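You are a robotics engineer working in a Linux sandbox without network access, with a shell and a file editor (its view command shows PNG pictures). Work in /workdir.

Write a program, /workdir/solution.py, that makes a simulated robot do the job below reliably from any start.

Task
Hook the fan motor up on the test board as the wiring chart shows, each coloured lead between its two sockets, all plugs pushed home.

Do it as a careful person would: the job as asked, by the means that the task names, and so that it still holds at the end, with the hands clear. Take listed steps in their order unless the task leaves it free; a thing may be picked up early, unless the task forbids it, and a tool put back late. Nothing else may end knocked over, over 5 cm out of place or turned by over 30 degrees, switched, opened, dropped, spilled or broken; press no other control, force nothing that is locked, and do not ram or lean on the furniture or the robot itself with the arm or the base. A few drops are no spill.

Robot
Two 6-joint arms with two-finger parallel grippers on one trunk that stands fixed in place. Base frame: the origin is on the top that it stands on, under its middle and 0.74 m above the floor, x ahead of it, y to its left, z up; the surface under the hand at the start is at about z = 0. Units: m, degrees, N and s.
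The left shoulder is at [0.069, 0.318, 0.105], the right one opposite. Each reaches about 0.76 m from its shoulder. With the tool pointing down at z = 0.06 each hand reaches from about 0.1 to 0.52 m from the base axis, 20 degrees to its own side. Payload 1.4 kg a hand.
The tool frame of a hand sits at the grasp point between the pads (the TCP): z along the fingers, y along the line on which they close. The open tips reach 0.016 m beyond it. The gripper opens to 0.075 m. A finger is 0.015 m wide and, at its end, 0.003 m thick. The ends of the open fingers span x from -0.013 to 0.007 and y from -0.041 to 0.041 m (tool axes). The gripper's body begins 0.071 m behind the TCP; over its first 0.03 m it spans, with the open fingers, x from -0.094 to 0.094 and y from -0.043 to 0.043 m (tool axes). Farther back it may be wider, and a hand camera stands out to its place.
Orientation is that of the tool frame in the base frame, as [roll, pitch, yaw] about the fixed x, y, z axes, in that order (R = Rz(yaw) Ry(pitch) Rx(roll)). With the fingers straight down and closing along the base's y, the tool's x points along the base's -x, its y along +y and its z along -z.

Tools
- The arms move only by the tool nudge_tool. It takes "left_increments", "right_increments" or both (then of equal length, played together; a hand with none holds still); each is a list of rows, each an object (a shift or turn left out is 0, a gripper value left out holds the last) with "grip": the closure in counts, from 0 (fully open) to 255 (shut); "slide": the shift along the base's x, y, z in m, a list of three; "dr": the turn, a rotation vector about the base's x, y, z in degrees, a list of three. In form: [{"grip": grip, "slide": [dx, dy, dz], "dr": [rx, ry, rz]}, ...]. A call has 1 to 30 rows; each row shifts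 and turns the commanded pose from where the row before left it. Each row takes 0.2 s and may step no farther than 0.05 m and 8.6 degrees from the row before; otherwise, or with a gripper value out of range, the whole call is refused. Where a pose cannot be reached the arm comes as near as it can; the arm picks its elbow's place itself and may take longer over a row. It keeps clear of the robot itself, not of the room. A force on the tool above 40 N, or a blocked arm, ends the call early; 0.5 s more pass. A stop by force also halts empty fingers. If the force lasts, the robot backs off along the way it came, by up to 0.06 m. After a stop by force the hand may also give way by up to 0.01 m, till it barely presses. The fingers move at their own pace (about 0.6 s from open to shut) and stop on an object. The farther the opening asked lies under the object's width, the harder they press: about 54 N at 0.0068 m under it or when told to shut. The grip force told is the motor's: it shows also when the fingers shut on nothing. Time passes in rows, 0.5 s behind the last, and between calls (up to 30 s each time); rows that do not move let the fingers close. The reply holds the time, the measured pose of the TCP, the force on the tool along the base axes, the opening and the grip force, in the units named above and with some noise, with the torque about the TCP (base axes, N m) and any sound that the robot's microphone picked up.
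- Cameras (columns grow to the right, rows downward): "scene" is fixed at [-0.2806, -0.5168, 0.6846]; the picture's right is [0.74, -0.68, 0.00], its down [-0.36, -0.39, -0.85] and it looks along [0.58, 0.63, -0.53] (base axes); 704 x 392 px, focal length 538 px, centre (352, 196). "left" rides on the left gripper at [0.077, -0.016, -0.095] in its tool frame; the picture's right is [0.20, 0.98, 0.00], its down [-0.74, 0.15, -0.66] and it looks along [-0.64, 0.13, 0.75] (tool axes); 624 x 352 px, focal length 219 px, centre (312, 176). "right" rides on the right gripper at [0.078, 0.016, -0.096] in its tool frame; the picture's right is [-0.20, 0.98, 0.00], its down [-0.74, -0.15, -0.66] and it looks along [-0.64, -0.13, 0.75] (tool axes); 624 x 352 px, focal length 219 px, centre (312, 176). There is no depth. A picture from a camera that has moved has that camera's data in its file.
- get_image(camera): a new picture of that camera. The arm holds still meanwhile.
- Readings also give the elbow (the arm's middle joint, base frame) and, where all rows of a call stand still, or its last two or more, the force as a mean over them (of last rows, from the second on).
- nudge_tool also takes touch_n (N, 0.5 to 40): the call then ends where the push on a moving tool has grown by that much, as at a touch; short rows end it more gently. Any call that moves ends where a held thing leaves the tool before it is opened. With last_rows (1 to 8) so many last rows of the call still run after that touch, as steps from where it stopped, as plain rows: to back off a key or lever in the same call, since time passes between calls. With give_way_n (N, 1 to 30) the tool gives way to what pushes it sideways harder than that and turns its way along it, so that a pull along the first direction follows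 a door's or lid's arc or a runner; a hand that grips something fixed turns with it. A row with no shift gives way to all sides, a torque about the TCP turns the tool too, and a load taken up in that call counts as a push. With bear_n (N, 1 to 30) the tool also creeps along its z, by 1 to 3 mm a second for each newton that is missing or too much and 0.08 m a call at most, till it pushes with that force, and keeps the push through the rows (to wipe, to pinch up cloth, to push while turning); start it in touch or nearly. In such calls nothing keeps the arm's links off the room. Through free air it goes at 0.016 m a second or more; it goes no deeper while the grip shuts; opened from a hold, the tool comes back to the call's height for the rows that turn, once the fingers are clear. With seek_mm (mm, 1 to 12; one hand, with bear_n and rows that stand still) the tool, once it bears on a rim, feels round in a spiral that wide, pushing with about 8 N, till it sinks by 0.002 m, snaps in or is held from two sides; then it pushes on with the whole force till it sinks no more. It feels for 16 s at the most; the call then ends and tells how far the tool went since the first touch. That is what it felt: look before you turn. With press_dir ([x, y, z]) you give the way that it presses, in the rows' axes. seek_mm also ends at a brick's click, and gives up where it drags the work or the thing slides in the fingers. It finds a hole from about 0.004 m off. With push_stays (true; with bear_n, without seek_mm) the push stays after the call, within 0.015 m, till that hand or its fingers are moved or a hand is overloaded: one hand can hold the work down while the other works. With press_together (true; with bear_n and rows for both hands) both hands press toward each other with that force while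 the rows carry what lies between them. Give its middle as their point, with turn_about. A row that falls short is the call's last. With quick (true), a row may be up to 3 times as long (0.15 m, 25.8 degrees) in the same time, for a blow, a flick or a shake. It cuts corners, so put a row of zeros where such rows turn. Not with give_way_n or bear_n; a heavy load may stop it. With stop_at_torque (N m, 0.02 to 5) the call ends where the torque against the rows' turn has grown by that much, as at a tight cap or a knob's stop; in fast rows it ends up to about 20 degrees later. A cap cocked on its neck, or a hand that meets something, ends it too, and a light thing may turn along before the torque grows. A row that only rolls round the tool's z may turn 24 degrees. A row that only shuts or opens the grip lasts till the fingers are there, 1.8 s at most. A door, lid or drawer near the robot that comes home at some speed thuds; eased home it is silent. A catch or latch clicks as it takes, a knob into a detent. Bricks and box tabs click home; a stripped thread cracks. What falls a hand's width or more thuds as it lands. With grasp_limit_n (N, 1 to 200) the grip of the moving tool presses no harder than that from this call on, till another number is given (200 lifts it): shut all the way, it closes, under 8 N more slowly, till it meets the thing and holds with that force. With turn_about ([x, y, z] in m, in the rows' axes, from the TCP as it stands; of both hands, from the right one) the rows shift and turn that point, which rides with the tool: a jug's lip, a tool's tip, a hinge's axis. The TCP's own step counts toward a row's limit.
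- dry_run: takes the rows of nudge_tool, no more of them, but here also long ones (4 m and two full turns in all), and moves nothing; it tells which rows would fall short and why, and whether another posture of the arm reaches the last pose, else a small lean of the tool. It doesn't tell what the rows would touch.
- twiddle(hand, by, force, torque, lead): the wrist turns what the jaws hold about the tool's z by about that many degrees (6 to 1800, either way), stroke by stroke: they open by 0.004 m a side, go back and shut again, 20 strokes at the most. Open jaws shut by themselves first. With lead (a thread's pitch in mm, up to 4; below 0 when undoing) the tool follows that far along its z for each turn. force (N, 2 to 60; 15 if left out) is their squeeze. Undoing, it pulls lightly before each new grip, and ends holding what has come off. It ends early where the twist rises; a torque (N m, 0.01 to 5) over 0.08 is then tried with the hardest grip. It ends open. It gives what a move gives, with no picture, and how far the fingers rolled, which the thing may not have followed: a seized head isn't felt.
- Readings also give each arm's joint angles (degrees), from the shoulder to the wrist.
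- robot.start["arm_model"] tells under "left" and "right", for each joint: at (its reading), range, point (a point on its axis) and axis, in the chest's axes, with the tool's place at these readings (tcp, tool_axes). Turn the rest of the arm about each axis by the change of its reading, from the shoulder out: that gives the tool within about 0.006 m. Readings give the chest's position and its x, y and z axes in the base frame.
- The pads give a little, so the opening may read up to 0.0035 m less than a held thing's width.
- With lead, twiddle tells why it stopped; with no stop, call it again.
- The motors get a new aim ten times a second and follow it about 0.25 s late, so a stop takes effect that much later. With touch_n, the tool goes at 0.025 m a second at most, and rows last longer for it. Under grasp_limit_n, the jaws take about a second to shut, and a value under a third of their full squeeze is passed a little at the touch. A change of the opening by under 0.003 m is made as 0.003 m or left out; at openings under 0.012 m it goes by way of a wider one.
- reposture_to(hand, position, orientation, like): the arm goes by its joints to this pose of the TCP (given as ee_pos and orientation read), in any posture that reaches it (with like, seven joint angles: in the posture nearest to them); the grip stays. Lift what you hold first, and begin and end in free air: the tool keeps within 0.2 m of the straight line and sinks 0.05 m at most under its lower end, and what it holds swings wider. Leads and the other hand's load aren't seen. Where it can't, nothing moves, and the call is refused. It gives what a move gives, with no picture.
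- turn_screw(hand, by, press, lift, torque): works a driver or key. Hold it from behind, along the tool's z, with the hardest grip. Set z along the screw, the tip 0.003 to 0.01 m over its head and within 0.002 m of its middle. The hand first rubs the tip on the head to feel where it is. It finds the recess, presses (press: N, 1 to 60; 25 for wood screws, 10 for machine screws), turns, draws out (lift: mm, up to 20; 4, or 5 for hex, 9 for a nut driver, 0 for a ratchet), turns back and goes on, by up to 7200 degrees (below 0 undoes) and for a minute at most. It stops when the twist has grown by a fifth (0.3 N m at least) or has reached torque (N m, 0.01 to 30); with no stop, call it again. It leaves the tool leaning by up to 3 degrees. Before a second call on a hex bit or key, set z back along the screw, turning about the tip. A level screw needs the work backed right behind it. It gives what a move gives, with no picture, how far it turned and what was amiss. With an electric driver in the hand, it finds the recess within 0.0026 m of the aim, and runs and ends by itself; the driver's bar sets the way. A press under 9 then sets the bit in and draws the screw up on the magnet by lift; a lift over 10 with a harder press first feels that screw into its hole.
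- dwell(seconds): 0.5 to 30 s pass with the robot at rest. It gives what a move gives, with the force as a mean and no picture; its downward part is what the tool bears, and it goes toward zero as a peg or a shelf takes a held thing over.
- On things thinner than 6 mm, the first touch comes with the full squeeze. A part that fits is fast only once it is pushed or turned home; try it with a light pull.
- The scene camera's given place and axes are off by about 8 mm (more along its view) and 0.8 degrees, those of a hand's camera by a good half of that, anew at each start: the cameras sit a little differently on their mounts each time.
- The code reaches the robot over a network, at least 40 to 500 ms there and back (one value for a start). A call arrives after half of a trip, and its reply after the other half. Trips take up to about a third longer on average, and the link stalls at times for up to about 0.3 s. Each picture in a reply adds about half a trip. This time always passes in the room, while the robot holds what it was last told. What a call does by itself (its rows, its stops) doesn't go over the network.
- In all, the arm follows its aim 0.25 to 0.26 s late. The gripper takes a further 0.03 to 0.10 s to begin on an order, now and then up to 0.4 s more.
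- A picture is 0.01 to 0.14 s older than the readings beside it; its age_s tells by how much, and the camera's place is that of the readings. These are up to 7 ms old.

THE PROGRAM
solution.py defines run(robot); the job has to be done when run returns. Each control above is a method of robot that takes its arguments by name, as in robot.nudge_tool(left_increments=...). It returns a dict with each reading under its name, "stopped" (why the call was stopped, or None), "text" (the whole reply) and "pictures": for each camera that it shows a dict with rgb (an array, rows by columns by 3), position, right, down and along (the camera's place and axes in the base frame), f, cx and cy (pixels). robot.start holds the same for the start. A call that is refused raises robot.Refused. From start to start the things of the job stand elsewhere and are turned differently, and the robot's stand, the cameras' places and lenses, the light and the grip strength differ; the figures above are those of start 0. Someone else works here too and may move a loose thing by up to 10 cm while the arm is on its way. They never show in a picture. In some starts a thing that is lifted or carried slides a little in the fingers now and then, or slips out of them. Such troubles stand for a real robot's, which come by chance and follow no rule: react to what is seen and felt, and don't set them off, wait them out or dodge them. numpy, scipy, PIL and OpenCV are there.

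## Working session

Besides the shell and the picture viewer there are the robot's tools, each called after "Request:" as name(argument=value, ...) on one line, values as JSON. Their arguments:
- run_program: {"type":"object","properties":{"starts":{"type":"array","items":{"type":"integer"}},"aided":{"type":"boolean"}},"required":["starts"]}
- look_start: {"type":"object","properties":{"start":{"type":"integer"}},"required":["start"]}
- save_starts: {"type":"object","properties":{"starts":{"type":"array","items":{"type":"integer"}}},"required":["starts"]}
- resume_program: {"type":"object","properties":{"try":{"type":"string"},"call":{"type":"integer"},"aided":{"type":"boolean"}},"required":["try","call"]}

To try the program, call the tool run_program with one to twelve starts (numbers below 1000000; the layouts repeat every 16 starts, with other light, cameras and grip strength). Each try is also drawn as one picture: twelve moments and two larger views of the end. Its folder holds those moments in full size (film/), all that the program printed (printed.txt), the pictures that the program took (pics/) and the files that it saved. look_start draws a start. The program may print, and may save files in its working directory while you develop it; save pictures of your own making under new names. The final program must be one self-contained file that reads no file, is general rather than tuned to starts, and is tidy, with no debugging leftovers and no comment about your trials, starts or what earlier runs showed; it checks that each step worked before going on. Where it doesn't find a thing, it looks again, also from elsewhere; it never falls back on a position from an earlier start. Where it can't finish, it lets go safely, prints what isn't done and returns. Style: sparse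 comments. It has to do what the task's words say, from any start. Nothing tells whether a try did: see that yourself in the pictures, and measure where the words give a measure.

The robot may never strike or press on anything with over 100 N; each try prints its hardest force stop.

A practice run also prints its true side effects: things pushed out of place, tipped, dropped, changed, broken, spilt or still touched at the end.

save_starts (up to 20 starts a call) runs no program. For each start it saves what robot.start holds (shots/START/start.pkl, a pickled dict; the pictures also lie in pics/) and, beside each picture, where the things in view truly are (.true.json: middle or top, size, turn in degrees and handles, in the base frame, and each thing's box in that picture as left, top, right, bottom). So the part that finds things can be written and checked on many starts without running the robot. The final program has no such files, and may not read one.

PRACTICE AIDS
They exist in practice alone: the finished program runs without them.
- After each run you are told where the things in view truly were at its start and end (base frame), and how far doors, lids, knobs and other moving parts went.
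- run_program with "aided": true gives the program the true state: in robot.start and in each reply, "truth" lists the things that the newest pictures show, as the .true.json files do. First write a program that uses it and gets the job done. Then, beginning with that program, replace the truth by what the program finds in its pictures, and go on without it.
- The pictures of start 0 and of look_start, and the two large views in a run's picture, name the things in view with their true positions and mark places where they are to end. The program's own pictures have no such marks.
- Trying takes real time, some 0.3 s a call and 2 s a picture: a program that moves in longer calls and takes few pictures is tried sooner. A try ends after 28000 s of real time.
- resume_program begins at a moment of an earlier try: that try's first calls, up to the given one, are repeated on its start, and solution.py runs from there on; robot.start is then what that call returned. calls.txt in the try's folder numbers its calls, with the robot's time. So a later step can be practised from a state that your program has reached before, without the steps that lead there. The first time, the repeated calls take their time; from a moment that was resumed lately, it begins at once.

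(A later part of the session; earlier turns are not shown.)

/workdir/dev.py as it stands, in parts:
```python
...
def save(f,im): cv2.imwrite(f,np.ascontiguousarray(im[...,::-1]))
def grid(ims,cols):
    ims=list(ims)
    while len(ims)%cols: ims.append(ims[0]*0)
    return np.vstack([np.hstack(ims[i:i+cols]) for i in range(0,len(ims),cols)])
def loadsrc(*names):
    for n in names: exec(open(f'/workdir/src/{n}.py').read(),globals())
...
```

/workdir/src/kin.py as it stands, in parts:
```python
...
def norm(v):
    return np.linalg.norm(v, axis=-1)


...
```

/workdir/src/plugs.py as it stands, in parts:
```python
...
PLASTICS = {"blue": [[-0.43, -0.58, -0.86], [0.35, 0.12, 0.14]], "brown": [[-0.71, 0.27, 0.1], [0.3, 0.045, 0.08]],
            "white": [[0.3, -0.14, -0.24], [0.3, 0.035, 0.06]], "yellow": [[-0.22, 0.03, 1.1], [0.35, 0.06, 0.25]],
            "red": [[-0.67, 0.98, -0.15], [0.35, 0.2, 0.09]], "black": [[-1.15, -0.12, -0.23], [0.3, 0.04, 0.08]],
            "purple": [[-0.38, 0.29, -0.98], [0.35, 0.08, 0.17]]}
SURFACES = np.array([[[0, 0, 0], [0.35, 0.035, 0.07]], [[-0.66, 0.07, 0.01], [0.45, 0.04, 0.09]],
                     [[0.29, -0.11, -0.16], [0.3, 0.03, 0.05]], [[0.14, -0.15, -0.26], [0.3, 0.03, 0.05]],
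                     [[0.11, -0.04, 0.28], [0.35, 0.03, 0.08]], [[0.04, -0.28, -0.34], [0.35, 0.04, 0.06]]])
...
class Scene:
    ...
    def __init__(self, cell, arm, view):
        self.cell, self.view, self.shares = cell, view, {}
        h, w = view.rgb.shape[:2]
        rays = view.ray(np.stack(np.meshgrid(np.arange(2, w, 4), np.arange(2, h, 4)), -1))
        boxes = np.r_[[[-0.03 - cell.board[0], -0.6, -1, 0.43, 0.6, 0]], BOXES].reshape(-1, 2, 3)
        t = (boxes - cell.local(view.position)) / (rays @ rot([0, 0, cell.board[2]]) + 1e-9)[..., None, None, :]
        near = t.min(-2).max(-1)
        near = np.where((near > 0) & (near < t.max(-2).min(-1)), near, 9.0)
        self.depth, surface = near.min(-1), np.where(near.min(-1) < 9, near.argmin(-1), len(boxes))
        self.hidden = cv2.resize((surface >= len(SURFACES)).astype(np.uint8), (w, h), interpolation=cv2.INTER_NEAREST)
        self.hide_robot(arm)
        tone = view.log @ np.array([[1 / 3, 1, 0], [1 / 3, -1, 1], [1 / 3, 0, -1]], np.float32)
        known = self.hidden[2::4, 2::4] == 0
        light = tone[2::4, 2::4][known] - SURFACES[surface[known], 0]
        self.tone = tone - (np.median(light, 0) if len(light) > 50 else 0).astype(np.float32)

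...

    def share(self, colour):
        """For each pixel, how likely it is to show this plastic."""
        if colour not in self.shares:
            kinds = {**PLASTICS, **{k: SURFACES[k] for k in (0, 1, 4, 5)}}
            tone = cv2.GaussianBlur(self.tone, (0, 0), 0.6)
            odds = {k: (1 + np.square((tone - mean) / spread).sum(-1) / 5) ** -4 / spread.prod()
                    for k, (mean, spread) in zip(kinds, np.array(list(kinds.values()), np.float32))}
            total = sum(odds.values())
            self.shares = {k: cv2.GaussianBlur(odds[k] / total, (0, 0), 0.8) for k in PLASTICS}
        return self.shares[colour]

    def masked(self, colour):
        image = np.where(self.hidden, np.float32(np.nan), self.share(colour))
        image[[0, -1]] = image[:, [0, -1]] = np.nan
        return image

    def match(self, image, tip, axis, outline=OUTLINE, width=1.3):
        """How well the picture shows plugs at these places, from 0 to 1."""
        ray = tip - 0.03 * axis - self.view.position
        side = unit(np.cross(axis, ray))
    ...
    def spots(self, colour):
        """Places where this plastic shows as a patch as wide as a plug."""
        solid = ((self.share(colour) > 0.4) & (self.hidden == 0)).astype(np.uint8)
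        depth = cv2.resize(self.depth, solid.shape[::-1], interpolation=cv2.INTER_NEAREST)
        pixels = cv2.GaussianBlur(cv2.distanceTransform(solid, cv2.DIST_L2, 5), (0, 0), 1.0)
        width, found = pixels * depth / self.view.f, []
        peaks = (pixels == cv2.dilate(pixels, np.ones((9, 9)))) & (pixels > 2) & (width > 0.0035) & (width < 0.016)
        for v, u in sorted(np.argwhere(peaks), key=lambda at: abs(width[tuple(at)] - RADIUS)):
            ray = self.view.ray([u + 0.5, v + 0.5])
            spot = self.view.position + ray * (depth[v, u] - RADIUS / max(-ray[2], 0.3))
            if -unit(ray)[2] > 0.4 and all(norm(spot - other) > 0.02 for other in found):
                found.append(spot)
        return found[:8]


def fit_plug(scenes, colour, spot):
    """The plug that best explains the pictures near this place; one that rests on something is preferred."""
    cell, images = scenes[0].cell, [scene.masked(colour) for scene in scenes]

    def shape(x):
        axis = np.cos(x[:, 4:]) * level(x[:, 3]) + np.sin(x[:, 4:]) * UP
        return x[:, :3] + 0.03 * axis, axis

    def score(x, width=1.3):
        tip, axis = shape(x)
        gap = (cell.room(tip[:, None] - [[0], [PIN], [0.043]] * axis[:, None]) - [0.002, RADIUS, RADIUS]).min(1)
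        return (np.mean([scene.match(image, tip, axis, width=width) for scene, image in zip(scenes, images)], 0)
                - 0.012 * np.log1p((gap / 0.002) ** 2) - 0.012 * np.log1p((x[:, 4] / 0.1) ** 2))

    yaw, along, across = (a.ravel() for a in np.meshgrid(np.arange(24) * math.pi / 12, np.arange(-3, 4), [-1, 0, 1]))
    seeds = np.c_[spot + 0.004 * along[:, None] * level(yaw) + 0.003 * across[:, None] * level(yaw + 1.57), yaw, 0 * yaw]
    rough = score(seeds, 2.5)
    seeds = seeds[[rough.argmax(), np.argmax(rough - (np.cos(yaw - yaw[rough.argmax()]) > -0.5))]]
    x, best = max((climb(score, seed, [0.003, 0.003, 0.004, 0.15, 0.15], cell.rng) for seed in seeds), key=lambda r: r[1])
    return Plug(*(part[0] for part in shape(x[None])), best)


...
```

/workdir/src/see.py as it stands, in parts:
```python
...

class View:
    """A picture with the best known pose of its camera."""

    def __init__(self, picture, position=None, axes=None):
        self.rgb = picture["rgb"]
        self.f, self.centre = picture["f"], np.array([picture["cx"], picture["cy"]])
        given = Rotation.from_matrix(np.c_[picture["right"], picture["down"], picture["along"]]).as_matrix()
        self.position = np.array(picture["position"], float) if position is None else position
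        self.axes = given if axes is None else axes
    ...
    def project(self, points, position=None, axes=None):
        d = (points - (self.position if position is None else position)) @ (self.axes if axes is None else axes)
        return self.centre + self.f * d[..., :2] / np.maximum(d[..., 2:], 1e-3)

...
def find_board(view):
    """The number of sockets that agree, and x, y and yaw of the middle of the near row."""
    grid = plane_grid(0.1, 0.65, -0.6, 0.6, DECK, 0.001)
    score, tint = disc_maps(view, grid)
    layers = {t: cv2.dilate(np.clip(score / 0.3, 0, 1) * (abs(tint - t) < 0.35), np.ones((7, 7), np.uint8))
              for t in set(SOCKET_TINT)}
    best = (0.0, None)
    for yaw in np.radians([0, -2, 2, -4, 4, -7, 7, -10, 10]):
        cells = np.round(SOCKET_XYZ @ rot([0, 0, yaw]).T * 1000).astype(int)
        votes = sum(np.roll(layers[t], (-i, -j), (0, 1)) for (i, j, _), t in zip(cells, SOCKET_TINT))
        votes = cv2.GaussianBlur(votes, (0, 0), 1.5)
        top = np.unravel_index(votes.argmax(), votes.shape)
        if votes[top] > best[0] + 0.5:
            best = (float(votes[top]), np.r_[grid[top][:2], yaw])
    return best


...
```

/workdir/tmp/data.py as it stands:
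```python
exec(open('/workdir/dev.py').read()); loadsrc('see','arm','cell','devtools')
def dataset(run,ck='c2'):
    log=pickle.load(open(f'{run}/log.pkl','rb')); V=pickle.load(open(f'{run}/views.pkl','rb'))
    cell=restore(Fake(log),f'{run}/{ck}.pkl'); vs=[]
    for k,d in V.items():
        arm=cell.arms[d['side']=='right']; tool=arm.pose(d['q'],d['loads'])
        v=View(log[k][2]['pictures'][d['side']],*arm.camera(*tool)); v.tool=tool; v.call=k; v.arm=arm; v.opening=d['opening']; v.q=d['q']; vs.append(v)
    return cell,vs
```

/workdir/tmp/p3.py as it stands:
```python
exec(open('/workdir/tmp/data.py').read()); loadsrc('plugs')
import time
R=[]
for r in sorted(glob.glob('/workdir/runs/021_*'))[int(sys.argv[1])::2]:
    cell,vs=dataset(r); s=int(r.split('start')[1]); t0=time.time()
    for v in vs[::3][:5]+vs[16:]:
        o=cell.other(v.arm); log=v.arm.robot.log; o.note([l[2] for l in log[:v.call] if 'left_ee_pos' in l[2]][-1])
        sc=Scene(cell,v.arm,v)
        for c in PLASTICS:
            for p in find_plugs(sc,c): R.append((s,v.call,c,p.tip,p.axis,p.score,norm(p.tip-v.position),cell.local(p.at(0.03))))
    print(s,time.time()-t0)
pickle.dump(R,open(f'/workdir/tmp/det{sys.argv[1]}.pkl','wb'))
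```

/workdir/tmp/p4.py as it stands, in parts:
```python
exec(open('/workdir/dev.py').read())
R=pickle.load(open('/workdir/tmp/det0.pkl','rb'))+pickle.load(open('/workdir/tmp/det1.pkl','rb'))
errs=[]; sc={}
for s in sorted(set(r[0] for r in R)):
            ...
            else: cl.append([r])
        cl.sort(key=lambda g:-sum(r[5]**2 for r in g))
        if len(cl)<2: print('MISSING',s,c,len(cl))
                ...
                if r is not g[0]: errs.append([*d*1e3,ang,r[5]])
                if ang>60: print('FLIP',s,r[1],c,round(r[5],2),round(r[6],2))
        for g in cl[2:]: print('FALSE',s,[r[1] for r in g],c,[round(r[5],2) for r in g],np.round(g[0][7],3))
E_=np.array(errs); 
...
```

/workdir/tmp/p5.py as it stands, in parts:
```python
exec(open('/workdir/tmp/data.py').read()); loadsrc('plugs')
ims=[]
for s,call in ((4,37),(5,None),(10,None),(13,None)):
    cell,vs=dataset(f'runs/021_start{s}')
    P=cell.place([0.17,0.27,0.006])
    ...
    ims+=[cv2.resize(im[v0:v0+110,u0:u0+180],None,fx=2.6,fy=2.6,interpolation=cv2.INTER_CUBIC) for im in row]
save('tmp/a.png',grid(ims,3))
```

```bash
cd /workdir
python3 - <<'E'
s=open('/workdir/src/plugs.py').read()
old=s[s.index("    def share(self, colour):"):s.index("    def masked(self, colour):")]
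new='''    def share(self, colour):
        """For each pixel, how much of it shows this plastic."""
        if not self.odds:
            kinds = {**PLASTICS, **{k: SURFACES[k] for k in (0, 1, 4, 5)}}
            tone = cv2.GaussianBlur(self.tone, (0, 0), 0.6)
            odds = {k: (1 + np.square((tone - mean) / spread).sum(-1) / 5) ** -4 / spread.prod()
                    for k, (mean, spread) in zip(kinds, np.array(list(kinds.values()), np.float32))}
            total = sum(odds.values())
            self.odds = {k: odds[k] / total for k in PLASTICS}
        if colour not in self.shares:
            rgb, sure = self.view.rgb.astype(np.float32), (self.odds[colour] > 0.5).astype(np.float32)
            own, ground = (blur(rgb * mask[..., None], 3) / (blur(mask, 3)[..., None] + 1e-4)
                           for mask in (sure, 1 - cv2.dilate(sure, np.ones((5, 5)))))
            mix = ((rgb - ground) * (own - ground)).sum(-1) / (np.square(own - ground).sum(-1) + 200)
            mix = np.clip(mix, 0, 1) * np.minimum(30 * blur(sure, 3), 1)
            self.shares[colour] = blur(np.maximum(mix, self.odds[colour]), 0.7)
        return self.shares[colour]

'''
s=s.replace(old,new).replace("self.cell, self.view, self.shares = cell, view, {}","self.cell, self.view, self.odds, self.shares = cell, view, {}, {}")
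s=s.replace("tone = cv2.GaussianBlur(self.tone, (0, 0), 0.6)","tone = blur(self.tone, 0.6)")
s=s.replace("pixels = cv2.GaussianBlur(cv2.distanceTransform(solid, cv2.DIST_L2, 5), (0, 0), 1.0)","pixels = blur(cv2.distanceTransform(solid, cv2.DIST_L2, 5), 1.0)")
s=s.replace("- 0.012 * np.log1p((gap / 0.002) ** 2) - 0.012 * np.log1p((x[:, 4] / 0.1) ** 2))","- 0.03 * np.log1p((gap / 0.0015) ** 2) - 0.03 * np.log1p((x[:, 4] / 0.07) ** 2))")
s=s.replace("[0.003, 0.003, 0.004, 0.15, 0.15]","[0.003, 0.003, 0.002, 0.15, 0.08]")
open('/workdir/src/plugs.py','w').write(s)
s=open('/workdir/src/see.py').read()
s=s.replace('''class View:''','''def blur(image, sigma):
    return cv2.GaussianBlur(image, (0, 0), sigma)


class View:''').replace("votes = cv2.GaussianBlur(votes, (0, 0), 1.5)","votes = blur(votes, 1.5)")
open('/workdir/src/see.py','w').write(s)
s=open('/workdir/tmp/p4.py').read()
s=s.replace("errs=[]; sc={}","errs=[]; sc={}; FA={}; FL={}")
s=s.replace("print('FLIP',s,r[1],c,round(r[5],2),round(r[6],2))","FL.setdefault(c,[]).append((round(r[5],2),round(r[6],2)))")
s=s.replace("print('FALSE',s,[r[1] for r in g],c,[round(r[5],2) for r in g],np.round(g[0][7],3))","FA.setdefault((c,'board' if abs(g[0][7][1])<0.2 and g[0][7][0]>-0.055 else 'table'),[]).extend(r[5] for r in g)")
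s+='''
for k,x in FA.items(): print('FALSE',k,len(x),np.percentile(x,[50,90,100]).round(2))
for k,x in FL.items(): print('FLIP',k,len(x),[(float(a),float(b)) for a,b in sorted(x)[-4:]])
'''
s=s.replace("if abs(g[0][7]","if abs(g[0][7]").replace("cl.sort(key=lambda g:-sum(r[5]**2 for r in g))","cl.sort(key=lambda g:-sum(r[5]**4 for r in g)*(abs(g[0][7][1])>0.2))")
open('/workdir/tmp/p4.py','w').write(s)
E
export OMP_NUM_THREADS=1; (python3 tmp/p3.py 0 & python3 tmp/p3.py 1; wait) >/dev/null; python3 tmp/p4.py
```

```text
0.3 430 [[1.2, 1.2, 0.3, 1.2], [3.7, 3.8, 2.2, 5.8], [8.4, 10.5, 6.9, 15.1]]
0.45 399 [[1.1, 1.1, 0.3, 1.2], [3.4, 3.6, 2.5, 5.1], [6.4, 8.7, 7.3, 15.0]]
0.6 362 [[1.0, 1.1, 0.3, 1.1], [3.3, 3.1, 2.2, 5.1], [6.2, 6.6, 7.5, 14.0]]
blue 72 [0.52 0.76 0.84]
brown 86 [0.52 0.72 0.81]
white 88 [0.65 0.82 0.9 ]
yellow 94 [0.53 0.76 0.87]
red 72 [0.39 0.72 0.83]
black 91 [0.62 0.73 0.84]
purple 99 [0.62 0.72 0.79]
FALSE ('brown', 'table') 143 [0.45 0.52 0.61]
FALSE ('brown', 'board') 37 [0.39 0.52 0.57]
FALSE ('white', 'table') 135 [0.44 0.54 0.59]
FALSE ('white', 'board') 363 [0.41 0.5  0.66]
FALSE ('yellow', 'table') 5 [0.41 0.45 0.48]
FALSE ('red', 'table') 20 [0.44 0.85 0.89]
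FALSE ('black', 'table') 47 [0.41 0.48 0.62]
FALSE ('black', 'board') 508 [0.37 0.49 0.7 ]
FALSE ('purple', 'table') 5 [0.42 0.46 0.46]
FALSE ('yellow', 'board') 5 [0.49 0.59 0.6 ]
FALSE ('purple', 'board') 1 [0.58 0.58 0.58]
FALSE ('blue', 'table') 12 [0.41 0.83 0.85]
FALSE ('red', 'board') 1 [0.31 0.31 0.31]
FLIP red 1 [(0.47, 0.36)]
FLIP black 1 [(0.47, 0.38)]
FLIP white 2 [(0.5, 0.51), (0.84, 0.65)]
```

```bash
cd /workdir && cat > tmp/p6.py <<'E'
exec(open('/workdir/tmp/data.py').read()); loadsrc('plugs')
R=pickle.load(open('/workdir/tmp/det0.pkl','rb'))+pickle.load(open('/workdir/tmp/det1.pkl','rb'))
F=[];TR_=[]
for s in sorted(set(r[0] for r in R)):
    for c in PLASTICS:
        D=sorted([r for r in R if r[0]==s and r[2]==c],key=lambda r:-r[5]); cl=[]
        for r in D:
            for g in cl:
                if norm(g[0][7][:2]-r[7][:2])<0.018: g.append(r); break
            else: cl.append([r])
        cl.sort(key=lambda g:-sum(r[5]**4 for r in g)*(abs(g[0][7][1])>0.2 or g[0][7][0]<-0.06))
        for g in cl[2:]: F+=g
        for g in cl[:2]: TR_+=g
pickle.dump((TR_,F),open('tmp/tf.pkl','wb'))
sel=[]
for c,b in (('brown',0),('white',0),('black',0),('white',1),('black',1),('brown',1)):
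    sel+=sorted([r for r in F if r[2]==c and (abs(r[7][1])<0.2 and r[7][0]>-0.055)==b],key=lambda r:-r[5])[:16:2]
ims={}
for s in set(r[0] for r in sel):
    log=pickle.load(open(f'runs/021_start{s}/log.pkl','rb')); cell,vs=dataset(f'runs/021_start{s}')
    for k,r in enumerate(sel):
        if r[0]!=s: continue
        v=[v for v in vs if v.call==r[1]][0]; uv=v.project(r[3]-np.array([[0],[.017],[.055]])*r[4]); c=uv[1:].mean(0)
        z=min(5,50/max(norm(uv[2]-uv[0])*0.7,10)); M=np.array([[z,0,80-z*c[0]],[0,z,80-z*c[1]]]); im=cv2.warpAffine(v.rgb,M,(160,160),flags=cv2.INTER_CUBIC)
        for p,col in zip(uv,((255,0,0),(0,255,0),(0,0,255))): cv2.circle(im,tuple(((p-.5-c)*z+80).astype(int).tolist()),2,col,-1)
        cv2.putText(im,f'{r[2]} {r[5]:.2f} d{r[6]:.2f}',(2,12),0,0.4,(255,255,0),1); ims[k]=im
save('tmp/a.png',grid([ims[k] for k in sorted(ims)],8))
E
OMP_NUM_THREADS=1 python3 tmp/p6.py
```

```text
(no output)
```

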